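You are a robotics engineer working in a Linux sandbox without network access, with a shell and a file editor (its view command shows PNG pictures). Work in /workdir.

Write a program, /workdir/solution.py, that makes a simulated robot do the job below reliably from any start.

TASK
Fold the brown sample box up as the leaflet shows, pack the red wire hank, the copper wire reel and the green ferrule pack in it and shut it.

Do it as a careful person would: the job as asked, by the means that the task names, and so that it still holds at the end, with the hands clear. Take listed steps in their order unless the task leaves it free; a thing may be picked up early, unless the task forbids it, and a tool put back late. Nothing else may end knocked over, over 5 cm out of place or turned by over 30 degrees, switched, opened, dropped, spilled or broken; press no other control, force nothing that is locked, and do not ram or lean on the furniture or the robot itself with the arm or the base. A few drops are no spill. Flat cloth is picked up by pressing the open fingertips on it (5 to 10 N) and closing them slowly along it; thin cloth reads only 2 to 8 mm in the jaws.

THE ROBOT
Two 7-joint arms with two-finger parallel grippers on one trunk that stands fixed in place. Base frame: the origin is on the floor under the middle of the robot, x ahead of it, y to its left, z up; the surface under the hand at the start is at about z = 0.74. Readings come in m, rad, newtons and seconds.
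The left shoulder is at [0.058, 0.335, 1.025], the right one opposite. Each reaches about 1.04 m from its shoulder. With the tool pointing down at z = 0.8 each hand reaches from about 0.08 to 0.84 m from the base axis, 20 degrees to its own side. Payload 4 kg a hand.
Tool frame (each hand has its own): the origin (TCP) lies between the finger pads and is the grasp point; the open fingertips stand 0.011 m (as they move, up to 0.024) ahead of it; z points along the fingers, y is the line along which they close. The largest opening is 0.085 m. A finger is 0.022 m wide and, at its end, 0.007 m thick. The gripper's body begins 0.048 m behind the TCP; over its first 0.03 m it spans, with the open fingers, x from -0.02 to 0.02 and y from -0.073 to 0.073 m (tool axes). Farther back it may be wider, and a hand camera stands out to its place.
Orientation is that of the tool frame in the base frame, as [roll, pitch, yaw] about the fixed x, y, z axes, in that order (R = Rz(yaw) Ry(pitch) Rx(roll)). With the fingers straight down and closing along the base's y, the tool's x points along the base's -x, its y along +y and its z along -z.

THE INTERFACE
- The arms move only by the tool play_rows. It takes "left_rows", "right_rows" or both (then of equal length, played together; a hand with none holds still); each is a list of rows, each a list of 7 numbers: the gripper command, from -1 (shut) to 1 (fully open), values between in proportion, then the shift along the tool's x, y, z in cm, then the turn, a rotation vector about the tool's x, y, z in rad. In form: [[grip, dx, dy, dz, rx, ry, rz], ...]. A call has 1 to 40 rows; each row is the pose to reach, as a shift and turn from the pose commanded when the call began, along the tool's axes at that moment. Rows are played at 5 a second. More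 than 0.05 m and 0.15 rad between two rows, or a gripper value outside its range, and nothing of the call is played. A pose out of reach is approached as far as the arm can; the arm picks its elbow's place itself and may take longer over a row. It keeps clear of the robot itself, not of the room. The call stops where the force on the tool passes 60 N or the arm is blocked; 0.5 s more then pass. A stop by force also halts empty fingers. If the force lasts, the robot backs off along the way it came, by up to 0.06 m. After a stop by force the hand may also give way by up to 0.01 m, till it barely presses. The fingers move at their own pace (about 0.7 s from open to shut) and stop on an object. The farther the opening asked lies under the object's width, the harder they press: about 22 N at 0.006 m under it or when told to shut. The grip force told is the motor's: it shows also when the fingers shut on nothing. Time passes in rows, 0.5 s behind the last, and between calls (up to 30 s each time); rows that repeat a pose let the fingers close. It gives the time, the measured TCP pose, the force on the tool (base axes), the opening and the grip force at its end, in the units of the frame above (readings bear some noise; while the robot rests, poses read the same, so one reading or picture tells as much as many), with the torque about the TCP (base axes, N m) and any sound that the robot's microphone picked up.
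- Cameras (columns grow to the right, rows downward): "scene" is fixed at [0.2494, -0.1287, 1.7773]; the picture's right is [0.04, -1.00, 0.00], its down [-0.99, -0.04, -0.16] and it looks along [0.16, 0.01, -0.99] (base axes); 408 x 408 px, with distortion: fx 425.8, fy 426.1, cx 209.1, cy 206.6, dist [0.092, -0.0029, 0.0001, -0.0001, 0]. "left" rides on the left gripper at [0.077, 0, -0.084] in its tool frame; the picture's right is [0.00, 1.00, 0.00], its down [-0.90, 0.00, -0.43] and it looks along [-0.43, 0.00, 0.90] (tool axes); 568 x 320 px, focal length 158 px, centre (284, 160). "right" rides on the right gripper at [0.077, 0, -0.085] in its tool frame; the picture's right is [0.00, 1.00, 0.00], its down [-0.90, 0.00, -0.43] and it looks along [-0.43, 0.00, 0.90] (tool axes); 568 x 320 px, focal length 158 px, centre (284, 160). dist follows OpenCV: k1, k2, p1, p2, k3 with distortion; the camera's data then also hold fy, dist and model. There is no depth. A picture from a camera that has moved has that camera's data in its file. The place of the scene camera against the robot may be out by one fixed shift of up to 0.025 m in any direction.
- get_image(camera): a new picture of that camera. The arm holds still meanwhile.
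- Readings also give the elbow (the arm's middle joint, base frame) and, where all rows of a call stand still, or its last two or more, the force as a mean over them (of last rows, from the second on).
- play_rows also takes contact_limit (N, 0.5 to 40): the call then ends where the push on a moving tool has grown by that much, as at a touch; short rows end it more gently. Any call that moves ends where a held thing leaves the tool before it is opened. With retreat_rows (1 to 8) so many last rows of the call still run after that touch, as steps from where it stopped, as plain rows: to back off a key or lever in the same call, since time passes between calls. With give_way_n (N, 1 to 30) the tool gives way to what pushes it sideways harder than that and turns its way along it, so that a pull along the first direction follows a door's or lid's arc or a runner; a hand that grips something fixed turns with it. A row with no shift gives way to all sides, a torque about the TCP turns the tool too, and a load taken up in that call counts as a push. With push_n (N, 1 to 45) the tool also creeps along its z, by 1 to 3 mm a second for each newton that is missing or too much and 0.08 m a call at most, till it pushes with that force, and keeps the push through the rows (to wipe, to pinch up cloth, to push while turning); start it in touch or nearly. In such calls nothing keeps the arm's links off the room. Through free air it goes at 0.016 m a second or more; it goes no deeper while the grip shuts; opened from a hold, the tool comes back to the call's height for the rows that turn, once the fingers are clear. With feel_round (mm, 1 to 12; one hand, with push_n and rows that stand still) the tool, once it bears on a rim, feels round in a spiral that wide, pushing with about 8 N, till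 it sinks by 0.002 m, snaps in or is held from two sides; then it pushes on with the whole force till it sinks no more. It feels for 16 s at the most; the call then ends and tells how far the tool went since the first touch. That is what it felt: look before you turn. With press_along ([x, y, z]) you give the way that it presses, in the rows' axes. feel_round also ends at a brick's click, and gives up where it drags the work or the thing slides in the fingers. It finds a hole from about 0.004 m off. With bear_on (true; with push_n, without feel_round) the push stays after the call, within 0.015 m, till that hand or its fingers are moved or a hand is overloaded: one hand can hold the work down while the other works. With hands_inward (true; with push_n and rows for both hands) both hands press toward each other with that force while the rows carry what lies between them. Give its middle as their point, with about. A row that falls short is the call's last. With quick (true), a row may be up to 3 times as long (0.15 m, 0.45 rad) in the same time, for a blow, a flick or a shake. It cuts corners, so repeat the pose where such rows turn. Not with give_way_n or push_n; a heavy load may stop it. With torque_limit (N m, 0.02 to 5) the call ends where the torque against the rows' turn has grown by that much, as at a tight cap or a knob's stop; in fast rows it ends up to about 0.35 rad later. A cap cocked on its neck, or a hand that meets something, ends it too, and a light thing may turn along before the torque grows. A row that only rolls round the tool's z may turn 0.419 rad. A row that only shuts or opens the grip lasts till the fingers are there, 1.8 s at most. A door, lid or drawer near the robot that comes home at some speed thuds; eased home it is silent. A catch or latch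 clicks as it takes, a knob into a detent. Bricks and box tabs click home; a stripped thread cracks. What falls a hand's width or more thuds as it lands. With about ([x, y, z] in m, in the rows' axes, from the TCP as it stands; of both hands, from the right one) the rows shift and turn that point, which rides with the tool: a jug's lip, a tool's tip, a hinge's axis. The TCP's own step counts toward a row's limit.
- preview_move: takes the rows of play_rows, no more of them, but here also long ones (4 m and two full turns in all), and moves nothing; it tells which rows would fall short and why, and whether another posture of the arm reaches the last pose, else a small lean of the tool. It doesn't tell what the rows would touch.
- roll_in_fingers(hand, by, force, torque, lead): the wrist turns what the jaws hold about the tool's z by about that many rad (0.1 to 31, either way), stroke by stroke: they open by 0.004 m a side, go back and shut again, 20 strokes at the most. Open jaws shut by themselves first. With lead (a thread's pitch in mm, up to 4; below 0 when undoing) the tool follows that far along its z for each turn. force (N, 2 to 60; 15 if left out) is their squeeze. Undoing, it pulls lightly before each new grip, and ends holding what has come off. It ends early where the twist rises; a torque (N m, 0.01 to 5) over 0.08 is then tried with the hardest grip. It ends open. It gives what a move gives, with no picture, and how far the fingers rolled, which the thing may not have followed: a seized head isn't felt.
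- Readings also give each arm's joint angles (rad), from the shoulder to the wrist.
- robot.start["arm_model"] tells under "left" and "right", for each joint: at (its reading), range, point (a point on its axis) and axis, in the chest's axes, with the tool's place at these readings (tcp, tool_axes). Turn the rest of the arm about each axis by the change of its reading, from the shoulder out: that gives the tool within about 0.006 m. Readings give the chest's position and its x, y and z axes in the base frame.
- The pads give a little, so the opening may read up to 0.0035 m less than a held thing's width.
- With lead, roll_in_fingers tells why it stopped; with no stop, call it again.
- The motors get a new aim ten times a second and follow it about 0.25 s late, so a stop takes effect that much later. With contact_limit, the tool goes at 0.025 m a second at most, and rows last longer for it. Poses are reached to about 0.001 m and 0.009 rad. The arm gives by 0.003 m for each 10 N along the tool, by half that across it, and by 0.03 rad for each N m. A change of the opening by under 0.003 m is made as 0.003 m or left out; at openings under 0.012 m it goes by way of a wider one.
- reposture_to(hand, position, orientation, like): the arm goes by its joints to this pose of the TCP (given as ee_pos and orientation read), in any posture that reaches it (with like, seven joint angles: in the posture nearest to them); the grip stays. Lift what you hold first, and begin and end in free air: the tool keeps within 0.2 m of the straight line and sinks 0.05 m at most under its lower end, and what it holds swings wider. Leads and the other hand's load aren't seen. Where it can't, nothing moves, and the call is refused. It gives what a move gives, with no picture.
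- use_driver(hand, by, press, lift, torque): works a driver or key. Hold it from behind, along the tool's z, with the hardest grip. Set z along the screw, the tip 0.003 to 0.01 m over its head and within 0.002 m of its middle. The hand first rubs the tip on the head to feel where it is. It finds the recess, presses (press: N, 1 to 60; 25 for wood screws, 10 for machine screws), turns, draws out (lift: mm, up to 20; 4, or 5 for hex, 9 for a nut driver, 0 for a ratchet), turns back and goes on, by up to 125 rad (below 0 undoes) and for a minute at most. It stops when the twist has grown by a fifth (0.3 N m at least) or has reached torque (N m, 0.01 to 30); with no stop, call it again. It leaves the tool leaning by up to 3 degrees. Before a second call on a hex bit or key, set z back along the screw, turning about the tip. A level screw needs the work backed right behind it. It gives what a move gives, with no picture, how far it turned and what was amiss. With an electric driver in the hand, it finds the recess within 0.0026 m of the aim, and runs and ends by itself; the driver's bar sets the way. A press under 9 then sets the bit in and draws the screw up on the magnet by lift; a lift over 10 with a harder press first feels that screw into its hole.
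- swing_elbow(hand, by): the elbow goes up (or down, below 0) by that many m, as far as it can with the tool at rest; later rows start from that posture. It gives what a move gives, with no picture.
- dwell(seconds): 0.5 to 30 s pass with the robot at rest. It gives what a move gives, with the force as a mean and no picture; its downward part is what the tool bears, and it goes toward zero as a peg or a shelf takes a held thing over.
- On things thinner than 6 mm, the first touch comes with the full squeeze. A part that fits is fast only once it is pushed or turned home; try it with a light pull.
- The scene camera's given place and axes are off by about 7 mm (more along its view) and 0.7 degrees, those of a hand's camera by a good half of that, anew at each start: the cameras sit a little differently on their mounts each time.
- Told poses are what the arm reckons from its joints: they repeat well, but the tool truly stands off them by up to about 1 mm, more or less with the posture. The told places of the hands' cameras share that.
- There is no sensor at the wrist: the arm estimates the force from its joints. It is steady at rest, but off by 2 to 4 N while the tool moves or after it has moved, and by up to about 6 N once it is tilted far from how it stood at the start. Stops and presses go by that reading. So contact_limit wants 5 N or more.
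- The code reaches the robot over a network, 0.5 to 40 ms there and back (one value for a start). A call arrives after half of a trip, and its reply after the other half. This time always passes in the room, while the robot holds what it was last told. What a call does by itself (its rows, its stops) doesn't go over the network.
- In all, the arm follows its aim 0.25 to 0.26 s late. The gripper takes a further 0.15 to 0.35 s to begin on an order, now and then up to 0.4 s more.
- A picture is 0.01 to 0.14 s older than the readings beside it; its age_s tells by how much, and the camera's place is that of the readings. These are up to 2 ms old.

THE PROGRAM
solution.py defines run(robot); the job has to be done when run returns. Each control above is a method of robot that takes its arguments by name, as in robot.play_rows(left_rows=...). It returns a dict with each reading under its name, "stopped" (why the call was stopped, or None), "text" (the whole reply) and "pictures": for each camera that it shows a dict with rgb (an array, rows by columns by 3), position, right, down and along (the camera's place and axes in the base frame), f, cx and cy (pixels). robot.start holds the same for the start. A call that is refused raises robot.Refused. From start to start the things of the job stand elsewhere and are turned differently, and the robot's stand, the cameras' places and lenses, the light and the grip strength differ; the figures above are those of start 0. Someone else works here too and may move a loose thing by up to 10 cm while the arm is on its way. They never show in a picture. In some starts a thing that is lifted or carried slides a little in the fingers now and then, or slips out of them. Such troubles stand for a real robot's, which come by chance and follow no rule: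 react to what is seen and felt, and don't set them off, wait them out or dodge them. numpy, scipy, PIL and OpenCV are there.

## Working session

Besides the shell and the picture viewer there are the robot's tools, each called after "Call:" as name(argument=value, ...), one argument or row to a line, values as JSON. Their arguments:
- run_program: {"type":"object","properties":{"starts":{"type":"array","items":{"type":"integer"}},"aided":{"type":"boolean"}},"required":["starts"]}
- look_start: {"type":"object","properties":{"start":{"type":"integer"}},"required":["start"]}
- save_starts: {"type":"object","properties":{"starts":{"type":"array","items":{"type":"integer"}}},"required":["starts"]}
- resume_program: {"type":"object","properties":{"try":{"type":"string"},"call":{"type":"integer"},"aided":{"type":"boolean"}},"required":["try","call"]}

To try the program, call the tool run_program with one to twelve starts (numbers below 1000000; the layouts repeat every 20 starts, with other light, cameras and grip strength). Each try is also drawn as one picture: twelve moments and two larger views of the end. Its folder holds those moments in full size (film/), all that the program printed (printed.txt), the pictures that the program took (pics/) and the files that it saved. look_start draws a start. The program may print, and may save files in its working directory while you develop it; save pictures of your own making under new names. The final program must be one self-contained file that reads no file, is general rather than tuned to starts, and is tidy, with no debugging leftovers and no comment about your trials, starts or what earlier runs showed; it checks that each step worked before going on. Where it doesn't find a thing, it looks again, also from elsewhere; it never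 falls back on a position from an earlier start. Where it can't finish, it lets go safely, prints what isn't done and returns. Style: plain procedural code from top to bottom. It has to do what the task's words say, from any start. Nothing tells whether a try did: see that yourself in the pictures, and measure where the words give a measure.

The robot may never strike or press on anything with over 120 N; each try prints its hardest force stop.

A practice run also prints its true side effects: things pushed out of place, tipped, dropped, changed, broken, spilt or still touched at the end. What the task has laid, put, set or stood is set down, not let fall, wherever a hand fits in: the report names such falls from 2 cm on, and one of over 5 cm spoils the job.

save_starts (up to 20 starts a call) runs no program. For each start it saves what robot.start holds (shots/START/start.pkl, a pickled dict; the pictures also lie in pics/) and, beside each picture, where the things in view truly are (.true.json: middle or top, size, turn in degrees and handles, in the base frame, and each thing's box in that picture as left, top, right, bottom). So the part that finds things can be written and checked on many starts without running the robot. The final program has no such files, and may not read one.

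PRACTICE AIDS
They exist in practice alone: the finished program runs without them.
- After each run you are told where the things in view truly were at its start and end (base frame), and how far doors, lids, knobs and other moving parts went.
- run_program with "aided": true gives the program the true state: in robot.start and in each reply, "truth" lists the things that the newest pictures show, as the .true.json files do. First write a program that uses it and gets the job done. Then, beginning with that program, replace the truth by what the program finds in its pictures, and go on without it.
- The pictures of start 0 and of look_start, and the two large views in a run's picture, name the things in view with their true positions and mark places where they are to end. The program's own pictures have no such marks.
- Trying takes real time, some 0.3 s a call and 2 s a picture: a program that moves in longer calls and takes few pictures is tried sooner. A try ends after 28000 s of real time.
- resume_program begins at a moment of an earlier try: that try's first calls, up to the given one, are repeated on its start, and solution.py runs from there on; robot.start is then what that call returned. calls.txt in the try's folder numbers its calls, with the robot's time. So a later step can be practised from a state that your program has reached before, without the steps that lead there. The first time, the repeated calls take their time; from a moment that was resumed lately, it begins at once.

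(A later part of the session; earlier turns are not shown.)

Call:
run_program(
  starts=[2416,3016,4007,8456,9127,15205,22310,31419],
)

```text
start 2416: the program ran to its end; ended at 991 s after 481 calls; force stops 0; side effects: none; picture: runs/065_start2416/film.png
truly, at the start (base frame, m): brown sample box middle [0.52, -0.211, 0.741], turned 146.0 degrees; red wire hank middle [0.605, 0.284, 0.749], turned -169.0 degrees; brown sample box inside top [0.519, -0.212, 0.743], turned 146.0 degrees; copper wire reel middle [0.476, 0.005, 0.75], turned -67.0 degrees; green ferrule pack middle [0.675, 0.029, 0.75], turned 133.0 degrees; brown sample box back wall middle [0.456, -0.305, 0.741], turned to -0.0 degrees (shut 90.0, open 0.0); brown sample box right side middle [0.431, -0.15, 0.741], turned to -0.0 degrees (shut 90.0, open 0.0); brown sample box left side middle [0.61, -0.272, 0.741], turned to -0.0 degrees (shut 90.0, open 0.0); brown sample box right back ear middle [0.368, -0.243, 0.741], turned to 0.0 degrees (shut 90.0, open 0.0); brown sample box front wall middle [0.584, -0.117, 0.741], turned to -0.0 degrees (shut 90.0, open 0.0); brown sample box left back ear middle [0.546, -0.365, 0.741], turned to 0.0 degrees (shut 90.0, open 0.0); brown sample box right front ear middle [0.494, -0.057, 0.741], turned to -0.0 degrees (shut 90.0, open 0.0); brown sample box wall top middle [0.601, -0.093, 0.741], turned to -0.0 degrees (shut 90.0, open 0.0); brown sample box left front ear middle [0.673, -0.179, 0.741], turned to -0.0 degrees (shut 90.0, open 0.0); brown sample box lid middle [0.396, -0.394, 0.741], turned to -0.0 degrees (shut 90.0, open 0.0); brown sample box inner wall middle [0.617, -0.068, 0.741], turned to -0.0 degrees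 (shut 90.0, open 0.0)
truly, at the end (base frame, m): brown sample box wall top middle [0.536, 0.023, 0.795], turned to 89.6 degrees (shut 90.0, open 0.0); brown sample box lid middle [0.534, -0.068, 0.794], turned to 92.4 degrees (shut 90.0, open 0.0); brown sample box lid flap middle [0.536, 0.015, 0.772], turned to 87.3 degrees (shut 90.0, open 0.0); brown sample box front wall middle [0.536, 0.026, 0.768], turned to 89.5 degrees (shut 90.0, open 0.0); brown sample box inner wall middle [0.536, 0.019, 0.768], turned to 89.7 degrees (shut 90.0, open 0.0); brown sample box right lid wing middle [0.458, -0.063, 0.774], turned to 93.0 degrees (shut 90.0, open 0.0); brown sample box back wall middle [0.533, -0.148, 0.768], turned to 87.7 degrees (shut 90.0, open 0.0); brown sample box right side middle [0.453, -0.059, 0.768], turned to 89.9 degrees (shut 90.0, open 0.0); brown sample box left side middle [0.616, -0.062, 0.768], turned to 89.9 degrees (shut 90.0, open 0.0)
truly, parts that move: brown sample box back wall turns from 90 (shut) to 0 (open) degrees: -0 at the start, -0.2 to 90.5 on the way, 87.7 at the end; brown sample box right side turns from 90 (shut) to 0 (open) degrees: -0 at the start, -0 to 154 on the way, 89.9 at the end; brown sample box left side turns from 90 (shut) to 0 (open) degrees: -0 at the start, -0 to 154.8 on the way, 89.9 at the end; brown sample box right back ear turns from 90 (shut) to 0 (open) degrees: 0 at the start, -55.6 to 159.2 on the way, 90.6 at the end; brown sample box front wall turns from 90 (shut) to 0 (open) degrees: -0 at the start, -0.1 to 91 on the way, 89.5 at the end; brown sample box left back ear turns from 90 (shut) to 0 (open) degrees: 0 at the start, -58.1 to 156.2 on the way, 90.5 at the end; brown sample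 box right front ear turns from 90 (shut) to 0 (open) degrees: -0 at the start, -55.7 to 160 on the way, 89.6 at the end; brown sample box wall top turns from 90 (shut) to 0 (open) degrees: -0 at the start, -0 to 97.2 on the way, 89.6 at the end
Trying again: stopped in row 15 (left hand): the held thing left the tool; the commanded pose is now the measured one
Trying again: the green ferrule pack is not in the fingers
The box is folded, packed and shut.

start 3016: the program ran to its end; ended at 877 s after 424 calls; force stops 0; side effects: none; picture: runs/065_start3016/film.png
truly, at the start (base frame, m): brown sample box middle [0.52, -0.211, 0.741], turned 146.0 degrees; red wire hank middle [0.605, 0.284, 0.749], turned -169.0 degrees; brown sample box inside top [0.519, -0.212, 0.743], turned 146.0 degrees; copper wire reel middle [0.476, 0.005, 0.75], turned -67.0 degrees; green ferrule pack middle [0.675, 0.029, 0.75], turned 133.0 degrees; brown sample box back wall middle [0.456, -0.305, 0.741], turned to -0.0 degrees (shut 90.0, open 0.0); brown sample box right back ear middle [0.368, -0.243, 0.741], turned to 0.0 degrees (shut 90.0, open 0.0); brown sample box left back ear middle [0.546, -0.365, 0.741], turned to 0.0 degrees (shut 90.0, open 0.0); brown sample box lid middle [0.396, -0.394, 0.741], turned to -0.0 degrees (shut 90.0, open 0.0); brown sample box right side middle [0.431, -0.15, 0.741], turned to -0.0 degrees (shut 90.0, open 0.0); brown sample box left side middle [0.61, -0.272, 0.741], turned to -0.0 degrees (shut 90.0, open 0.0); brown sample box right lid wing middle [0.313, -0.342, 0.741], turned to 0.0 degrees (shut 90.0, open 0.0); brown sample box left lid wing middle [0.475, -0.452, 0.741], turned to 0.0 degrees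 (shut 90.0, open 0.0); brown sample box front wall middle [0.584, -0.117, 0.741], turned to -0.0 degrees (shut 90.0, open 0.0); brown sample box right front ear middle [0.494, -0.057, 0.741], turned to -0.0 degrees (shut 90.0, open 0.0); brown sample box left front ear middle [0.673, -0.179, 0.741], turned to -0.0 degrees (shut 90.0, open 0.0)
truly, at the end (base frame, m): brown sample box middle [0.537, -0.062, 0.741], turned 178.0 degrees; brown sample box wall top middle [0.539, 0.021, 0.795], turned to 88.8 degrees (shut 90.0, open 0.0); brown sample box lid middle [0.537, -0.069, 0.794], turned to 92.4 degrees (shut 90.0, open 0.0); brown sample box lid flap middle [0.539, 0.013, 0.772], turned to 87.3 degrees (shut 90.0, open 0.0); brown sample box front wall middle [0.539, 0.025, 0.768], turned to 89.5 degrees (shut 90.0, open 0.0); brown sample box inner wall middle [0.539, 0.017, 0.768], turned to 90.4 degrees (shut 90.0, open 0.0); brown sample box right lid wing middle [0.462, -0.064, 0.774], turned to 95.0 degrees (shut 90.0, open 0.0); brown sample box back wall middle [0.535, -0.15, 0.768], turned to 87.6 degrees (shut 90.0, open 0.0); brown sample box left side middle [0.618, -0.064, 0.768], turned to 89.9 degrees (shut 90.0, open 0.0); brown sample box right side middle [0.456, -0.06, 0.768], turned to 90.2 degrees (shut 90.0, open 0.0)
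truly, parts that move: brown sample box back wall turns from 90 (shut) to 0 (open) degrees: -0 at the start, -0.1 to 90.5 on the way, 87.6 at the end; brown sample box right back ear turns from 90 (shut) to 0 (open) degrees: 0 at the start, -55 to 157 on the way, 89.5 at the end; brown sample box left back ear turns from 90 (shut) to 0 (open) degrees: 0 at the start, -29.7 to 155.9 on the way, 89.5 at the end; brown sample box lid turns from 90 (shut) to 0 (open) degrees: -0 at the start, -1.1 to 92.5 on the way, 92.4 at the end; brown sample box right side turns from 90 (shut) to 0 (open) degrees: -0 at the start, -0 to 153.8 on the way, 90.2 at the end; brown sample box left side turns from 90 (shut) to 0 (open) degrees: -0 at the start, -0 to 147.4 on the way, 89.9 at the end; brown sample box right lid wing turns from 90 (shut) to 0 (open) degrees: 0 at the start, 0 to 160.2 on the way, 95 at the end; brown sample box left lid wing turns from 90 (shut) to 0 (open) degrees: 0 at the start, 0 to 162 on the way, 95.9 at the end
The box is folded, packed and shut.

start 4007: the program ran to its end; ended at 828 s after 400 calls; force stops 0; side effects: none; picture: runs/065_start4007/film.png
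truly, at the start (base frame, m): brown sample box middle [0.479, -0.018, 0.741], turned 171.0 degrees; red wire hank middle [0.74, 0.173, 0.749], turned 18.0 degrees; brown sample box inside top [0.478, -0.02, 0.743], turned 171.0 degrees; copper wire reel middle [0.456, 0.356, 0.75], turned -61.0 degrees; green ferrule pack middle [0.437, 0.241, 0.75], turned 76.0 degrees; brown sample box inner wall middle [0.504, 0.153, 0.741], turned to -0.0 degrees (shut 90.0, open 0.0); brown sample box wall top middle [0.5, 0.123, 0.741], turned to -0.0 degrees (shut 90.0, open 0.0); brown sample box back wall middle [0.462, -0.13, 0.741], turned to -0.0 degrees (shut 90.0, open 0.0); brown sample box right back ear middle [0.355, -0.113, 0.741], turned to 0.0 degrees (shut 90.0, open 0.0); brown sample box front wall middle [0.496, 0.094, 0.741], turned to -0.0 degrees (shut 90.0, open 0.0); brown sample box right side middle [0.372, -0.002, 0.741], turned to -0.0 degrees (shut 90.0, open 0.0); brown sample box left back ear middle [0.569, -0.146, 0.741], turned to 0.0 degrees (shut 90.0, open 0.0); brown sample box left side middle [0.586, -0.034, 0.741], turned to -0.0 degrees (shut 90.0, open 0.0); brown sample box left front ear middle [0.602, 0.077, 0.741], turned to -0.0 degrees (shut 90.0, open 0.0); brown sample box lid middle [0.446, -0.237, 0.741], turned to 0.0 degrees (shut 90.0, open 0.0); brown sample box right front ear middle [0.389, 0.109, 0.741], turned to -0.0 degrees (shut 90.0, open 0.0)
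truly, at the end (base frame, m): brown sample box wall top middle [0.52, 0.036, 0.795], turned to 88.3 degrees (shut 90.0, open 0.0); brown sample box lid middle [0.518, -0.055, 0.794], turned to 92.4 degrees (shut 90.0, open 0.0); brown sample box lid flap middle [0.52, 0.028, 0.772], turned to 87.3 degrees (shut 90.0, open 0.0); brown sample box front wall middle [0.52, 0.039, 0.768], turned to 89.5 degrees (shut 90.0, open 0.0); brown sample box inner wall middle [0.52, 0.032, 0.769], turned to 90.9 degrees (shut 90.0, open 0.0); brown sample box right lid wing middle [0.442, -0.05, 0.774], turned to 93.6 degrees (shut 90.0, open 0.0); brown sample box back wall middle [0.516, -0.135, 0.768], turned to 87.6 degrees (shut 90.0, open 0.0); brown sample box right side middle [0.437, -0.046, 0.768], turned to 89.9 degrees (shut 90.0, open 0.0); brown sample box left side middle [0.6, -0.049, 0.768], turned to 89.8 degrees (shut 90.0, open 0.0); leaflet middle [0.902, -0.177, 0.873], turned -96.0 degrees
truly, parts that move: brown sample box inner wall turns from 90 (shut) to 0 (open) degrees: -0 at the start, -0 to 107.5 on the way, 90.9 at the end; brown sample box wall top turns from 90 (shut) to 0 (open) degrees: -0 at the start, -0 to 97.2 on the way, 88.3 at the end; brown sample box back wall turns from 90 (shut) to 0 (open) degrees: -0 at the start, -0.1 to 90.5 on the way, 87.6 at the end; brown sample box right back ear turns from 90 (shut) to 0 (open) degrees: 0 at the start, -52.1 to 158.3 on the way, 89.9 at the end; brown sample box front wall turns from 90 (shut) to 0 (open) degrees: -0 at the start, -0.1 to 90.8 on the way, 89.5 at the end; brown sample box right side turns from 90 (shut) to 0 (open) degrees: -0 at the start, -0 to 153 on the way, 89.9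 at the end; brown sample box left back ear turns from 90 (shut) to 0 (open) degrees: 0 at the start, -41 to 155.8 on the way, 89.9 at the end; brown sample box left side turns from 90 (shut) to 0 (open) degrees: -0 at the start, -0 to 150.1 on the way, 89.8 at the end
The box is folded, packed and shut.

start 8456: the program ran to its end; ended at 877 s after 425 calls; force stops 0; side effects: none; picture: runs/065_start8456/film.png
truly, at the start (base frame, m): brown sample box middle [0.52, -0.211, 0.741], turned 146.0 degrees; red wire hank middle [0.605, 0.284, 0.749], turned -169.0 degrees; brown sample box inside top [0.519, -0.212, 0.743], turned 146.0 degrees; copper wire reel middle [0.476, 0.005, 0.75], turned -67.0 degrees; green ferrule pack middle [0.675, 0.029, 0.75], turned 133.0 degrees; brown sample box back wall middle [0.456, -0.305, 0.741], turned to -0.0 degrees (shut 90.0, open 0.0); brown sample box right back ear middle [0.368, -0.243, 0.741], turned to 0.0 degrees (shut 90.0, open 0.0); brown sample box right side middle [0.431, -0.15, 0.741], turned to -0.0 degrees (shut 90.0, open 0.0); brown sample box left back ear middle [0.546, -0.365, 0.741], turned to 0.0 degrees (shut 90.0, open 0.0); brown sample box left side middle [0.61, -0.272, 0.741], turned to -0.0 degrees (shut 90.0, open 0.0); brown sample box lid middle [0.396, -0.394, 0.741], turned to -0.0 degrees (shut 90.0, open 0.0); brown sample box right lid wing middle [0.313, -0.342, 0.741], turned to 0.0 degrees (shut 90.0, open 0.0); brown sample box front wall middle [0.584, -0.117, 0.741], turned to -0.0 degrees (shut 90.0, open 0.0); brown sample box left lid wing middle [0.475, -0.452, 0.741], turned to 0.0 degrees (shut 90.0, open 0.0); brown sample box right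 front ear middle [0.494, -0.057, 0.741], turned to -0.0 degrees (shut 90.0, open 0.0); brown sample box wall top middle [0.601, -0.093, 0.741], turned to -0.0 degrees (shut 90.0, open 0.0)
truly, at the end (base frame, m): brown sample box middle [0.533, -0.062, 0.741], turned 179.0 degrees; brown sample box wall top middle [0.533, 0.022, 0.795], turned to 88.1 degrees (shut 90.0, open 0.0); brown sample box lid middle [0.532, -0.069, 0.794], turned to 92.4 degrees (shut 90.0, open 0.0); brown sample box lid flap middle [0.533, 0.013, 0.772], turned to 87.4 degrees (shut 90.0, open 0.0); brown sample box inner wall middle [0.533, 0.018, 0.769], turned to 91.1 degrees (shut 90.0, open 0.0); brown sample box front wall middle [0.534, 0.025, 0.768], turned to 89.5 degrees (shut 90.0, open 0.0); brown sample box back wall middle [0.532, -0.149, 0.768], turned to 87.7 degrees (shut 90.0, open 0.0); brown sample box left side middle [0.614, -0.063, 0.768], turned to 89.8 degrees (shut 90.0, open 0.0); brown sample box right side middle [0.451, -0.061, 0.768], turned to 89.8 degrees (shut 90.0, open 0.0)
truly, parts that move: brown sample box back wall turns from 90 (shut) to 0 (open) degrees: -0 at the start, -0.1 to 90.5 on the way, 87.7 at the end; brown sample box right back ear turns from 90 (shut) to 0 (open) degrees: 0 at the start, -56.3 to 158.6 on the way, 90.1 at the end; brown sample box right side turns from 90 (shut) to 0 (open) degrees: -0 at the start, -0 to 154.2 on the way, 89.8 at the end; brown sample box left back ear turns from 90 (shut) to 0 (open) degrees: 0 at the start, -64.5 to 155.9 on the way, 90.1 at the end; brown sample box left side turns from 90 (shut) to 0 (open) degrees: -0 at the start, -0 to 156.8 on the way, 89.8 at the end; brown sample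 box lid turns from 90 (shut) to 0 (open) degrees: -0 at the start, -1.2 to 92.4 on the way, 92.4 at the end; brown sample box right lid wing turns from 90 (shut) to 0 (open) degrees: 0 at the start, 0 to 159.4 on the way, 94.5 at the end; brown sample box front wall turns from 90 (shut) to 0 (open) degrees: -0 at the start, -0.1 to 91.1 on the way, 89.5 at the end
The box is folded, packed and shut.

start 9127: the program ran to its end; ended at 900 s after 444 calls; force stops 0; side effects: none; picture: runs/065_start9127/film.png
truly, at the start (base frame, m): brown sample box middle [0.479, -0.018, 0.741], turned 171.0 degrees; red wire hank middle [0.74, 0.173, 0.749], turned 18.0 degrees; brown sample box inside top [0.478, -0.02, 0.743], turned 171.0 degrees; copper wire reel middle [0.456, 0.356, 0.75], turned -61.0 degrees; green ferrule pack middle [0.437, 0.241, 0.75], turned 76.0 degrees; brown sample box back wall middle [0.462, -0.13, 0.741], turned to -0.0 degrees (shut 90.0, open 0.0); brown sample box right back ear middle [0.355, -0.113, 0.741], turned to 0.0 degrees (shut 90.0, open 0.0); brown sample box left back ear middle [0.569, -0.146, 0.741], turned to 0.0 degrees (shut 90.0, open 0.0); brown sample box lid middle [0.446, -0.237, 0.741], turned to 0.0 degrees (shut 90.0, open 0.0); brown sample box inner wall middle [0.504, 0.153, 0.741], turned to -0.0 degrees (shut 90.0, open 0.0); brown sample box right side middle [0.372, -0.002, 0.741], turned to -0.0 degrees (shut 90.0, open 0.0); brown sample box right lid wing middle [0.349, -0.226, 0.741], turned to 0.0 degrees (shut 90.0, open 0.0); brown sample box left side middle [0.586, -0.034, 0.741], turned to -0.0 degrees (shut 90.0, open 0.0); brown sample box left lid wing middle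 [0.542, -0.255, 0.741], turned to 0.0 degrees (shut 90.0, open 0.0); brown sample box wall top middle [0.5, 0.123, 0.741], turned to -0.0 degrees (shut 90.0, open 0.0); brown sample box front wall middle [0.496, 0.094, 0.741], turned to -0.0 degrees (shut 90.0, open 0.0)
truly, at the end (base frame, m): brown sample box wall top middle [0.53, 0.029, 0.795], turned to 88.7 degrees (shut 90.0, open 0.0); brown sample box lid middle [0.529, -0.062, 0.794], turned to 92.4 degrees (shut 90.0, open 0.0); brown sample box lid flap middle [0.53, 0.021, 0.772], turned to 87.3 degrees (shut 90.0, open 0.0); brown sample box front wall middle [0.53, 0.032, 0.768], turned to 89.5 degrees (shut 90.0, open 0.0); brown sample box inner wall middle [0.53, 0.025, 0.769], turned to 90.6 degrees (shut 90.0, open 0.0); brown sample box back wall middle [0.527, -0.142, 0.768], turned to 87.6 degrees (shut 90.0, open 0.0); brown sample box right side middle [0.447, -0.053, 0.768], turned to 89.8 degrees (shut 90.0, open 0.0); brown sample box left side middle [0.611, -0.056, 0.768], turned to 89.8 degrees (shut 90.0, open 0.0); leaflet middle [0.902, -0.177, 0.873], turned -96.0 degrees
truly, parts that move: brown sample box back wall turns from 90 (shut) to 0 (open) degrees: -0 at the start, -0.1 to 90.5 on the way, 87.6 at the end; brown sample box right back ear turns from 90 (shut) to 0 (open) degrees: 0 at the start, -56.1 to 157.8 on the way, 89.6 at the end; brown sample box left back ear turns from 90 (shut) to 0 (open) degrees: 0 at the start, -54.3 to 156.8 on the way, 89.5 at the end; brown sample box lid turns from 90 (shut) to 0 (open) degrees: 0 at the start, -1 to 92.4 on the way, 92.4 at the end; brown sample box inner wall turns from 90 (shut) to 0 (open) degrees: -0 at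 the start, -0 to 107.5 on the way, 90.6 at the end; brown sample box right side turns from 90 (shut) to 0 (open) degrees: -0 at the start, -0 to 154.1 on the way, 89.8 at the end; brown sample box right lid wing turns from 90 (shut) to 0 (open) degrees: 0 at the start, 0 to 155.6 on the way, 92.2 at the end; brown sample box left side turns from 90 (shut) to 0 (open) degrees: -0 at the start, -0 to 153.8 on the way, 89.8 at the end
Trying again: stopped in row 4 (left hand): the held thing left the tool; the commanded pose is now the measured one
The box is folded, packed and shut.

start 15205: the program ran to its end; ended at 898 s after 439 calls; force stops 0; side effects: none; picture: runs/065_start15205/film.png
truly, at the start (base frame, m): brown sample box middle [0.535, -0.186, 0.741], turned 149.0 degrees; red wire hank middle [0.616, 0.131, 0.749], turned -68.0 degrees; brown sample box inside top [0.535, -0.188, 0.743], turned 149.0 degrees; copper wire reel middle [0.328, 0.193, 0.75], turned 59.0 degrees; green ferrule pack middle [0.366, -0.049, 0.75], turned -63.0 degrees; brown sample box back wall middle [0.477, -0.283, 0.741], turned to -0.0 degrees (shut 90.0, open 0.0); brown sample box left back ear middle [0.57, -0.338, 0.741], turned to 0.0 degrees (shut 90.0, open 0.0); brown sample box left side middle [0.628, -0.242, 0.741], turned to -0.0 degrees (shut 90.0, open 0.0); brown sample box right back ear middle [0.385, -0.227, 0.741], turned to 0.0 degrees (shut 90.0, open 0.0); brown sample box right side middle [0.443, -0.131, 0.741], turned to -0.0 degrees (shut 90.0, open 0.0); brown sample box lid middle [0.422, -0.376, 0.741], turned to 0.0 degrees (shut 90.0, open 0.0); brown sample box front wall middle [0.594, -0.089, 0.741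], turned to -0.0 degrees (shut 90.0, open 0.0); brown sample box left lid wing middle [0.504, -0.429, 0.741], turned to 0.0 degrees (shut 90.0, open 0.0); brown sample box left front ear middle [0.686, -0.145, 0.741], turned to -0.0 degrees (shut 90.0, open 0.0); brown sample box right lid wing middle [0.336, -0.329, 0.741], turned to 0.0 degrees (shut 90.0, open 0.0); brown sample box wall top middle [0.609, -0.063, 0.741], turned to -0.0 degrees (shut 90.0, open 0.0)
truly, at the end (base frame, m): brown sample box middle [0.443, -0.061, 0.741], turned 177.0 degrees; brown sample box wall top middle [0.447, 0.022, 0.795], turned to 89.1 degrees (shut 90.0, open 0.0); brown sample box lid middle [0.443, -0.069, 0.794], turned to 92.4 degrees (shut 90.0, open 0.0); brown sample box lid flap middle [0.447, 0.014, 0.772], turned to 87.4 degrees (shut 90.0, open 0.0); brown sample box front wall middle [0.448, 0.025, 0.768], turned to 89.5 degrees (shut 90.0, open 0.0); brown sample box inner wall middle [0.447, 0.018, 0.768], turned to 90.1 degrees (shut 90.0, open 0.0); brown sample box right lid wing middle [0.368, -0.061, 0.774], turned to 95.3 degrees (shut 90.0, open 0.0); brown sample box back wall middle [0.439, -0.149, 0.768], turned to 87.7 degrees (shut 90.0, open 0.0); brown sample box left side middle [0.525, -0.066, 0.768], turned to 89.8 degrees (shut 90.0, open 0.0); brown sample box right side middle [0.362, -0.057, 0.768], turned to 89.8 degrees (shut 90.0, open 0.0)
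truly, parts that move: brown sample box back wall turns from 90 (shut) to 0 (open) degrees: -0 at the start, -0.1 to 90.5 on the way, 87.7 at the end; brown sample box left back ear turns from 90 (shut) to 0 (open) degrees: 0 at the start, -62.3 to 157.1 on the way, 90 at the end; brown sample box left side turns from 90 (shut) to 0 (open) degrees: -0 at the start, -0 to 156.1 on the way, 89.8 at the end; brown sample box right back ear turns from 90 (shut) to 0 (open) degrees: 0 at the start, -59.4 to 157.8 on the way, 90 at the end; brown sample box right side turns from 90 (shut) to 0 (open) degrees: -0 at the start, -0 to 155.1 on the way, 89.8 at the end; brown sample box lid turns from 90 (shut) to 0 (open) degrees: 0 at the start, -0.6 to 92.4 on the way, 92.4 at the end; brown sample box front wall turns from 90 (shut) to 0 (open) degrees: -0 at the start, -0.1 to 91 on the way, 89.5 at the end; brown sample box left lid wing turns from 90 (shut) to 0 (open) degrees: 0 at the start, 0 to 159.6 on the way, 94.6 at the end
The box is folded, packed and shut.

start 22310: the program ran to its end; ended at 881 s after 428 calls; force stops 0; side effects: none; picture: runs/065_start22310/film.png
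truly, at the start (base frame, m): brown sample box middle [0.491, -0.127, 0.741], turned 171.0 degrees; red wire hank middle [0.448, 0.239, 0.749], turned -142.0 degrees; brown sample box inside top [0.491, -0.129, 0.743], turned 171.0 degrees; copper wire reel middle [0.295, 0.158, 0.75], turned 99.0 degrees; green ferrule pack middle [0.304, 0.043, 0.75], turned -4.0 degrees; brown sample box back wall middle [0.473, -0.239, 0.741], turned to -0.0 degrees (shut 90.0, open 0.0); brown sample box left side middle [0.598, -0.144, 0.741], turned to -0.0 degrees (shut 90.0, open 0.0); brown sample box left back ear middle [0.58, -0.255, 0.741], turned to 0.0 degrees (shut 90.0, open 0.0); leaflet middle [0.759, -0.175, 0.873], turned -89.0 degrees; brown sample box right side middle [0.384, -0.11, 0.741], turned to -0.0 degrees (shut 90.0, open 0.0); brown sample box right back ear middle [0.367, -0.221, 0.741], turned to 0.0 degrees (shut 90.0, open 0.0); brown sample box front wall middle [0.509, -0.015, 0.741], turned to -0.0 degrees (shut 90.0, open 0.0); brown sample box lid middle [0.456, -0.346, 0.741], turned to 0.0 degrees (shut 90.0, open 0.0); brown sample box left front ear middle [0.616, -0.033, 0.741], turned to -0.0 degrees (shut 90.0, open 0.0); brown sample box left lid wing middle [0.552, -0.365, 0.741], turned to 0.0 degrees (shut 90.0, open 0.0); brown sample box wall top middle [0.514, 0.014, 0.741], turned to -0.0 degrees (shut 90.0, open 0.0)
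truly, at the end (base frame, m): brown sample box wall top middle [0.448, 0.015, 0.795], turned to 89.6 degrees (shut 90.0, open 0.0); brown sample box lid middle [0.444, -0.075, 0.794], turned to 92.4 degrees (shut 90.0, open 0.0); brown sample box lid flap middle [0.448, 0.007, 0.772], turned to 87.3 degrees (shut 90.0, open 0.0); brown sample box front wall middle [0.448, 0.018, 0.768], turned to 89.5 degrees (shut 90.0, open 0.0); brown sample box inner wall middle [0.448, 0.011, 0.768], turned to 89.6 degrees (shut 90.0, open 0.0); brown sample box right lid wing middle [0.369, -0.069, 0.774], turned to 94.0 degrees (shut 90.0, open 0.0); brown sample box back wall middle [0.441, -0.156, 0.768], turned to 87.6 degrees (shut 90.0, open 0.0); brown sample box left side middle [0.526, -0.072, 0.768], turned to 89.8 degrees (shut 90.0, open 0.0); brown sample box right side middle [0.363, -0.065, 0.768], turned to 89.9 degrees (shut 90.0, open 0.0); leaflet middle [0.759, -0.175, 0.873], turned -89.0 degrees
truly, parts that move: brown sample box back wall turns from 90 (shut) to 0 (open) degrees: -0 at the start, -0.1 to 90.5 on the way, 87.6 at the end; brown sample box left side turns from 90 (shut) to 0 (open) degrees: -0 at the start, -0 to 152.9 on the way, 89.8 at the end; brown sample box left back ear turns from 90 (shut) to 0 (open) degrees: 0 at the start, -51.2 to 158.2 on the way, 89.7 at the end; brown sample box right side turns from 90 (shut) to 0 (open) degrees: -0 at the start, -0 to 157.7 on the way, 89.9 at the end; brown sample box right back ear turns from 90 (shut) to 0 (open) degrees: 0 at the start, -68 to 156.2 on the way, 89.7 at the end; brown sample box front wall turns from 90 (shut) to 0 (open) degrees: -0 at the start, -0.1 to 90.9 on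 the way, 89.5 at the end; brown sample box lid turns from 90 (shut) to 0 (open) degrees: 0 at the start, -0.6 to 92.4 on the way, 92.4 at the end; brown sample box left front ear turns from 90 (shut) to 0 (open) degrees: -0 at the start, -51.2 to 157.5 on the way, 89.6 at the end
The box is folded, packed and shut.

start 31419: the program ran to its end; ended at 803 s after 387 calls; force stops 0; side effects: none; picture: runs/065_start31419/film.png
truly, at the start (base frame, m): brown sample box middle [0.445, -0.031, 0.741], turned -171.0 degrees; red wire hank middle [0.537, 0.301, 0.749], turned 172.0 degrees; brown sample box inside top [0.445, -0.032, 0.743], turned -171.0 degrees; copper wire reel middle [0.572, 0.396, 0.75], turned 82.0 degrees; green ferrule pack middle [0.39, 0.302, 0.75], turned -33.0 degrees; brown sample box right side middle [0.338, -0.047, 0.741], turned to -0.0 degrees (shut 90.0, open 0.0); brown sample box right front ear middle [0.321, 0.064, 0.741], turned to -0.0 degrees (shut 90.0, open 0.0); brown sample box front wall middle [0.428, 0.081, 0.741], turned to -0.0 degrees (shut 90.0, open 0.0); brown sample box right back ear middle [0.355, -0.158, 0.741], turned to 0.0 degrees (shut 90.0, open 0.0); brown sample box wall top middle [0.423, 0.111, 0.741], turned to -0.0 degrees (shut 90.0, open 0.0); brown sample box back wall middle [0.461, -0.143, 0.741], turned to -0.0 degrees (shut 90.0, open 0.0); brown sample box inner wall middle [0.419, 0.14, 0.741], turned to -0.0 degrees (shut 90.0, open 0.0); brown sample box left side middle [0.552, -0.015, 0.741], turned to -0.0 degrees (shut 90.0, open 0.0); brown sample box left front ear middle [0.535, 0.097, 0.741], turned to -0.0 degrees (shut 90.0, open 0.0); brown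 sample box left back ear middle [0.568, -0.126, 0.741], turned to 0.0 degrees (shut 90.0, open 0.0); brown sample box right lid wing middle [0.382, -0.268, 0.741], turned to 0.0 degrees (shut 90.0, open 0.0)
truly, at the end (base frame, m): brown sample box wall top middle [0.44, 0.033, 0.795], turned to 89.5 degrees (shut 90.0, open 0.0); brown sample box lid middle [0.442, -0.058, 0.794], turned to 92.4 degrees (shut 90.0, open 0.0); brown sample box lid flap middle [0.44, 0.024, 0.772], turned to 87.3 degrees (shut 90.0, open 0.0); brown sample box front wall middle [0.44, 0.036, 0.768], turned to 89.5 degrees (shut 90.0, open 0.0); brown sample box inner wall middle [0.44, 0.029, 0.768], turned to 89.7 degrees (shut 90.0, open 0.0); brown sample box right lid wing middle [0.367, -0.056, 0.774], turned to 93.7 degrees (shut 90.0, open 0.0); brown sample box back wall middle [0.444, -0.138, 0.768], turned to 87.6 degrees (shut 90.0, open 0.0); brown sample box right side middle [0.361, -0.053, 0.768], turned to 89.9 degrees (shut 90.0, open 0.0); brown sample box left side middle [0.524, -0.049, 0.768], turned to 89.8 degrees (shut 90.0, open 0.0); leaflet middle [0.765, -0.147, 0.873], turned -102.0 degrees
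truly, parts that move: brown sample box right side turns from 90 (shut) to 0 (open) degrees: -0 at the start, -0 to 154.5 on the way, 89.9 at the end; brown sample box right front ear turns from 90 (shut) to 0 (open) degrees: -0 at the start, -57.5 to 158.8 on the way, 89.6 at the end; brown sample box front wall turns from 90 (shut) to 0 (open) degrees: -0 at the start, -0.1 to 91 on the way, 89.5 at the end; brown sample box right back ear turns from 90 (shut) to 0 (open) degrees: 0 at the start, -57.5 to 156 on the way, 89.7 at the end; brown sample box wall top turns from 90 (shut) to 0 (open) degrees: -0 at the start, -0 to 97.2 on the way, 89.5 at the end; brown sample box back wall turns from 90 (shut) to 0 (open) degrees: -0 at the start, -0.1 to 90.5 on the way, 87.6 at the end; brown sample box inner wall turns from 90 (shut) to 0 (open) degrees: -0 at the start, -0 to 107.2 on the way, 89.7 at the end; brown sample box left side turns from 90 (shut) to 0 (open) degrees: -0 at the start, -0 to 156.3 on the way, 89.8 at the end
The box is folded, packed and shut.
```

```bash
cd /workdir && cp solution.py final_065.py && cat sheet.py && python3 sheet.py 065
```

```text
import sys,glob,numpy as np
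from PIL import Image,ImageDraw
ds=sorted(glob.glob(f'/workdir/runs/{sys.argv[1]}_start*')); W,H=300,230
out=Image.new('RGB',(W*5,H*2*((len(ds)+4)//5)))
for i,d in enumerate(ds):
    ps=sorted(glob.glob(d+'/pics/*.png')); ls=[p for p in ps if 'left' in p]
    a=Image.open(ls[-2]).crop((170,20,400,196)).resize((W,H),Image.LANCZOS)
    b=Image.open(ls[-1]).crop((150,0,420,207)).resize((W,H),Image.LANCZOS)
    ImageDraw.Draw(a).text((4,4),d.split('_')[-1],fill='white')
    out.paste(a,(i%5*W,i//5*2*H)); out.paste(b,(i%5*W,i//5*2*H+H))
out.save('/workdir/v.png')
```

View /workdir/v.png

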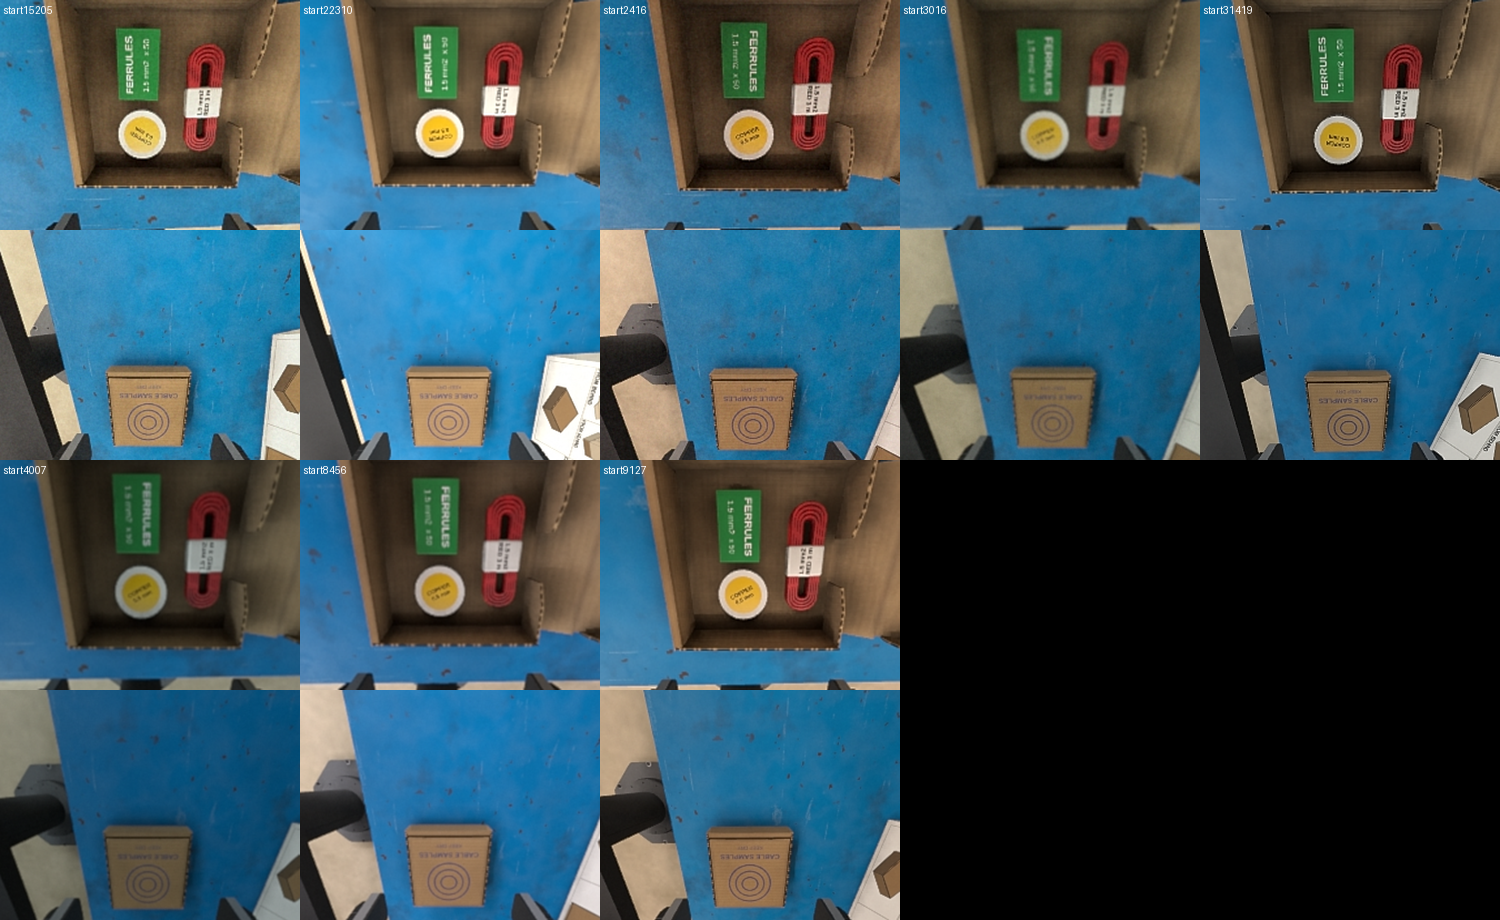

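```bash
cd /workdir && cat ev.py; python3 ev.py 065; for s in 2416 9127; do echo == $s; grep -n -B4 -A4 "left the tool" runs/065_start$s/calls.txt | cut -c1-260; done; ls runs/065_start2416
```

```text
import glob,json,sys,numpy as np,importlib.util,re
from PIL import Image
sp=importlib.util.spec_from_file_location('s','/workdir/solution.py'); m=importlib.util.module_from_spec(sp); sp.loader.exec_module(m)
m.S.mount={h:np.zeros(6) for h in m.HANDS}; m.S.room=np.ones((len(m.MAP_X),len(m.MAP_Y)),bool)
for d in sorted(sum((glob.glob(f'/workdir/runs/{r}_start*') for r in sys.argv[1:]),[])):
    pr=[l.strip()[14:50] for l in open(d+'/printed.txt') if 'Trying' in l]
    if not pr: continue
    out=[]
    for p in sorted(glob.glob(d+'/pics/*.png')):
        if 'scene' in p: continue
        j=json.load(open(p[:-3]+'json')); z=j['position'][2]-0.74
        if not 0.20<z<0.225: continue
        pic=dict(j,rgb=np.array(Image.open(p).convert('RGB')),hand='left')
        c=np.array(j['position'][:2])*1000; best=None
        for n in m.SIZE:
            f=m.find_thing(n,pic,tuple(c))
            if f and (best is None or np.hypot(*(c-f[:2]))<best[0]): best=(np.hypot(*(c-f[:2])),n,f)
        if best: out.append(f"{p.split('/')[-1][:3]}:{best[1][:3]}({best[2][0]:.0f},{best[2][1]:.0f})")
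    print(d[-3:],pr,'\n    ',' '.join(out))
416 ['stopped in row 15 (left hand): the h', 'the green ferrule pack is not in the'] 
     023:cop(476,-2) 042:gre(669,24) 385:red(607,278) 405:red(575,89) 427:cop(413,208) 446:gre(715,149) 464:gre(766,78) 479:gre(708,138)
127 ['stopped in row 4 (left hand): the he'] 
     023:gre(434,241) 385:red(742,171) 404:cop(456,354) 423:cop(457,355) 445:gre(518,287)
== 2416
== 9127
calls.txt
film
film.png
pics
printed.txt
solution.py
```

Call:
run_program(
  starts=[50200,50321,50442,50563,50684,50806,50928,51049,51171,51292,51413,51534],
)

```text
start 50200: the program ran to its end; ended at 903 s after 440 calls; force stops 0; side effects: none; picture: runs/066_start50200/film.png
truly, at the start (base frame, m): brown sample box middle [0.432, -0.197, 0.741], turned 142.0 degrees; red wire hank middle [0.586, 0.092, 0.749], turned -84.0 degrees; brown sample box inside top [0.431, -0.199, 0.743], turned 142.0 degrees; copper wire reel middle [0.373, 0.048, 0.75], turned -59.0 degrees; green ferrule pack middle [0.354, 0.144, 0.75], turned 111.0 degrees; brown sample box left back ear middle [0.448, -0.352, 0.741], turned to 0.0 degrees (shut 90.0, open 0.0); brown sample box left side middle [0.517, -0.264, 0.741], turned to -0.0 degrees (shut 90.0, open 0.0); brown sample box back wall middle [0.362, -0.286, 0.741], turned to -0.0 degrees (shut 90.0, open 0.0); brown sample box inner wall middle [0.539, -0.061, 0.741], turned to -0.0 degrees (shut 90.0, open 0.0); brown sample box left lid wing middle [0.371, -0.434, 0.741], turned to 0.0 degrees (shut 90.0, open 0.0); brown sample box left front ear middle [0.587, -0.175, 0.741], turned to -0.0 degrees (shut 90.0, open 0.0); brown sample box right front ear middle [0.417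, -0.042, 0.741], turned to -0.0 degrees (shut 90.0, open 0.0); brown sample box wall top middle [0.52, -0.085, 0.741], turned to -0.0 degrees (shut 90.0, open 0.0); brown sample box lid middle [0.296, -0.372, 0.741], turned to 0.0 degrees (shut 90.0, open 0.0); brown sample box front wall middle [0.502, -0.108, 0.741], turned to -0.0 degrees (shut 90.0, open 0.0); brown sample box right back ear middle [0.278, -0.219, 0.741], turned to 0.0 degrees (shut 90.0, open 0.0)
truly, at the end (base frame, m): brown sample box wall top middle [0.44, 0.021, 0.795], turned to 89.5 degrees (shut 90.0, open 0.0); brown sample box lid middle [0.435, -0.069, 0.794], turned to 92.4 degrees (shut 90.0, open 0.0); brown sample box lid flap middle [0.44, 0.013, 0.772], turned to 87.3 degrees (shut 90.0, open 0.0); brown sample box front wall middle [0.44, 0.025, 0.768], turned to 89.5 degrees (shut 90.0, open 0.0); brown sample box inner wall middle [0.44, 0.018, 0.768], turned to 89.7 degrees (shut 90.0, open 0.0); brown sample box back wall middle [0.429, -0.15, 0.768], turned to 87.7 degrees (shut 90.0, open 0.0); brown sample box right lid wing middle [0.36, -0.061, 0.774], turned to 94.7 degrees (shut 90.0, open 0.0); brown sample box left side middle [0.516, -0.067, 0.768], turned to 89.7 degrees (shut 90.0, open 0.0); brown sample box right side middle [0.354, -0.057, 0.768], turned to 89.9 degrees (shut 90.0, open 0.0); leaflet middle [0.77, -0.162, 0.873], turned -90.0 degrees
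truly, parts that move: brown sample box left back ear turns from 90 (shut) to 0 (open) degrees: 0 at the start, -47.4 to 156.5 on the way, 89.8 at the end; brown sample box left side turns from 90 (shut) to 0 (open) degrees: -0 at the start, -0 to 151.8 on the way, 89.7 at the end; brown sample box back wall turns from 90 (shut) to 0 (open) degrees: -0 at the start, -0.1 to 90.5 on the way, 87.7 at the end; brown sample box inner wall turns from 90 (shut) to 0 (open) degrees: -0 at the start, -0 to 105.8 on the way, 89.7 at the end; brown sample box left lid wing turns from 90 (shut) to 0 (open) degrees: 0 at the start, 0 to 159.7 on the way, 94.7 at the end; brown sample box left front ear turns from 90 (shut) to 0 (open) degrees: -0 at the start, -47.4 to 159.5 on the way, 89.6 at the end; brown sample box right front ear turns from 90 (shut) to 0 (open) degrees: -0 at the start, -68.1 to 155.4 on the way, 89.6 at the end; brown sample box wall top turns from 90 (shut) to 0 (open) degrees: -0 at the start, -0 to 97.1 on the way, 89.5 at the end
The box is folded, packed and shut.

start 50321: the program ran to its end; ended at 959 s after 462 calls; force stops 0; side effects: none; picture: runs/066_start50321/film.png
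truly, at the start (base frame, m): brown sample box middle [0.432, -0.232, 0.741], turned -154.0 degrees; red wire hank middle [0.536, 0.187, 0.749], turned -108.0 degrees; brown sample box inside top [0.432, -0.233, 0.743], turned -154.0 degrees; copper wire reel middle [0.385, 0.072, 0.75], turned 21.0 degrees; green ferrule pack middle [0.582, 0.018, 0.75], turned 175.0 degrees; brown sample box back wall middle [0.481, -0.334, 0.741], turned to -0.0 degrees (shut 90.0, open 0.0); brown sample box left side middle [0.529, -0.185, 0.741], turned to -0.0 degrees (shut 90.0, open 0.0); brown sample box left back ear middle [0.578, -0.287, 0.741], turned to 0.0 degrees (shut 90.0, open 0.0); brown sample box right side middle [0.334, -0.278, 0.741], turned to -0.0 degrees (shut 90.0, open 0.0); brown sample box right back ear middle [0.383, -0.38, 0.741], turned to 0.0 degrees (shut 90.0, open 0.0); brown sample box front wall middle [0.383, -0.13, 0.741], turned to -0.0 degrees (shut 90.0, open 0.0); brown sample box lid middle [0.527, -0.431, 0.741], turned to 0.0 degrees (shut 90.0, open 0.0); brown sample box left front ear middle [0.48, -0.084, 0.741], turned to -0.0 degrees (shut 90.0, open 0.0); brown sample box left lid wing middle [0.617, -0.392, 0.741], turned to 0.0 degrees (shut 90.0, open 0.0); brown sample box wall top middle [0.37, -0.103, 0.741], turned to -0.0 degrees (shut 90.0, open 0.0); brown sample box right front ear middle [0.286, -0.177, 0.741], turned to -0.0 degrees (shut 90.0, open 0.0)
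truly, at the end (base frame, m): brown sample box middle [0.431, -0.062, 0.741], turned -176.0 degrees; brown sample box wall top middle [0.425, 0.021, 0.795], turned to 87.4 degrees (shut 90.0, open 0.0); brown sample box lid middle [0.432, -0.069, 0.794], turned to 92.3 degrees (shut 90.0, open 0.0); brown sample box lid flap middle [0.426, 0.013, 0.773], turned to 87.4 degrees (shut 90.0, open 0.0); brown sample box inner wall middle [0.425, 0.018, 0.769], turned to 91.8 degrees (shut 90.0, open 0.0); brown sample box front wall middle [0.425, 0.025, 0.768], turned to 89.5 degrees (shut 90.0, open 0.0); brown sample box back wall middle [0.437, -0.149, 0.768], turned to 87.6 degrees (shut 90.0, open 0.0); brown sample box left side middle [0.512, -0.056, 0.768], turned to 89.8 degrees (shut 90.0, open 0.0); brown sample box right side middle [0.349, -0.068, 0.768], turned to 89.3 degrees (shut 90.0, open 0.0); leaflet middle [0.799, -0.314, 0.873], turned -108.0 degrees
truly, parts that move: brown sample box back wall turns from 90 (shut) to 0 (open) degrees: -0 at the start, -0.1 to 90.6 on the way, 87.6 at the end; brown sample box left side turns from 90 (shut) to 0 (open) degrees: -0 at the start, -0 to 156.9 on the way, 89.8 at the end; brown sample box left back ear turns from 90 (shut) to 0 (open) degrees: 0 at the start, -64.9 to 157.1 on the way, 89.8 at the end; brown sample box right side turns from 90 (shut) to 0 (open) degrees: -0 at the start, -0 to 155.5 on the way, 89.3 at the end; brown sample box right back ear turns from 90 (shut) to 0 (open) degrees: 0 at the start, -60.8 to 158.1 on the way, 89.8 at the end; brown sample box front wall turns from 90 (shut) to 0 (open) degrees: -0 at the start, -0.2 to 90.8 on the way, 89.5 at the end; brown sample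 box lid turns from 90 (shut) to 0 (open) degrees: 0 at the start, -1.3 to 92.3 on the way, 92.3 at the end; brown sample box left front ear turns from 90 (shut) to 0 (open) degrees: -0 at the start, -64.9 to 157.7 on the way, 89.6 at the end
Trying again: stopped in row 4 (left hand): the held thing left the tool; the commanded pose is now the measured one
The box is folded, packed and shut.

start 50442: the program ran to its end; ended at 843 s after 409 calls; force stops 0; side effects: none; picture: runs/066_start50442/film.png
truly, at the start (base frame, m): brown sample box middle [0.397, -0.123, 0.741], turned 167.0 degrees; red wire hank middle [0.341, 0.248, 0.749], turned -124.0 degrees; brown sample box inside top [0.396, -0.125, 0.743], turned 167.0 degrees; copper wire reel middle [0.562, 0.245, 0.75], turned -82.0 degrees; green ferrule pack middle [0.432, 0.335, 0.75], turned 104.0 degrees; brown sample box left front ear middle [0.527, -0.037, 0.741], turned to -0.0 degrees (shut 90.0, open 0.0); brown sample box left side middle [0.502, -0.147, 0.741], turned to -0.0 degrees (shut 90.0, open 0.0); leaflet middle [0.767, -0.045, 0.873], turned -90.0 degrees; brown sample box front wall middle [0.422, -0.013, 0.741], turned to -0.0 degrees (shut 90.0, open 0.0); brown sample box wall top middle [0.428, 0.017, 0.741], turned to -0.0 degrees (shut 90.0, open 0.0); brown sample box inner wall middle [0.435, 0.045, 0.741], turned to -0.0 degrees (shut 90.0, open 0.0); brown sample box left back ear middle [0.477, -0.257, 0.741], turned to 0.0 degrees (shut 90.0, open 0.0); brown sample box back wall middle [0.371, -0.233, 0.741], turned to -0.0 degrees (shut 90.0, open 0.0); brown sample box right front ear middle [0.316, 0.011, 0.741], turned to -0.0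 degrees (shut 90.0, open 0.0); brown sample box right side middle [0.291, -0.099, 0.741], turned to -0.0 degrees (shut 90.0, open 0.0); brown sample box left lid wing middle [0.442, -0.364, 0.741], turned to 0.0 degrees (shut 90.0, open 0.0)
truly, at the end (base frame, m): brown sample box wall top middle [0.437, 0.015, 0.795], turned to 89.5 degrees (shut 90.0, open 0.0); brown sample box lid middle [0.431, -0.076, 0.794], turned to 92.4 degrees (shut 90.0, open 0.0); brown sample box lid flap middle [0.437, 0.006, 0.772], turned to 87.3 degrees (shut 90.0, open 0.0); brown sample box front wall middle [0.437, 0.018, 0.768], turned to 89.5 degrees (shut 90.0, open 0.0); brown sample box inner wall middle [0.437, 0.011, 0.768], turned to 89.7 degrees (shut 90.0, open 0.0); brown sample box back wall middle [0.425, -0.156, 0.768], turned to 87.6 degrees (shut 90.0, open 0.0); brown sample box right lid wing middle [0.356, -0.067, 0.774], turned to 94.2 degrees (shut 90.0, open 0.0); brown sample box right side middle [0.35, -0.063, 0.768], turned to 90.0 degrees (shut 90.0, open 0.0); brown sample box left side middle [0.513, -0.074, 0.768], turned to 89.9 degrees (shut 90.0, open 0.0); leaflet middle [0.767, -0.045, 0.873], turned -90.0 degrees
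truly, parts that move: brown sample box left front ear turns from 90 (shut) to 0 (open) degrees: -0 at the start, -65.5 to 156.8 on the way, 89.6 at the end; brown sample box left side turns from 90 (shut) to 0 (open) degrees: -0 at the start, -0 to 157.1 on the way, 89.9 at the end; brown sample box front wall turns from 90 (shut) to 0 (open) degrees: -0 at the start, -0.1 to 90.9 on the way, 89.5 at the end; brown sample box wall top turns from 90 (shut) to 0 (open) degrees: -0 at the start, -0 to 97.3 on the way, 89.5 at the end; brown sample box inner wall turns from 90 (shut) to 0 (open) degrees: -0 at the start, -0 to 107.4 on the way, 89.7 at the end; brown sample box left back ear turns from 90 (shut) to 0 (open) degrees: 0 at the start, -65.4 to 157.7 on the way, 89.7 at the end; brown sample box back wall turns from 90 (shut) to 0 (open) degrees: -0 at the start, -0.1 to 90.5 on the way, 87.6 at the end; brown sample box right front ear turns from 90 (shut) to 0 (open) degrees: -0 at the start, -68.1 to 158.2 on the way, 89.6 at the end
Trying again: a finger came down on something beside the green ferrule pack
The box is folded, packed and shut.

start 50563: the program ran to its end; ended at 927 s after 452 calls; force stops 0; side effects: none; picture: runs/066_start50563/film.png
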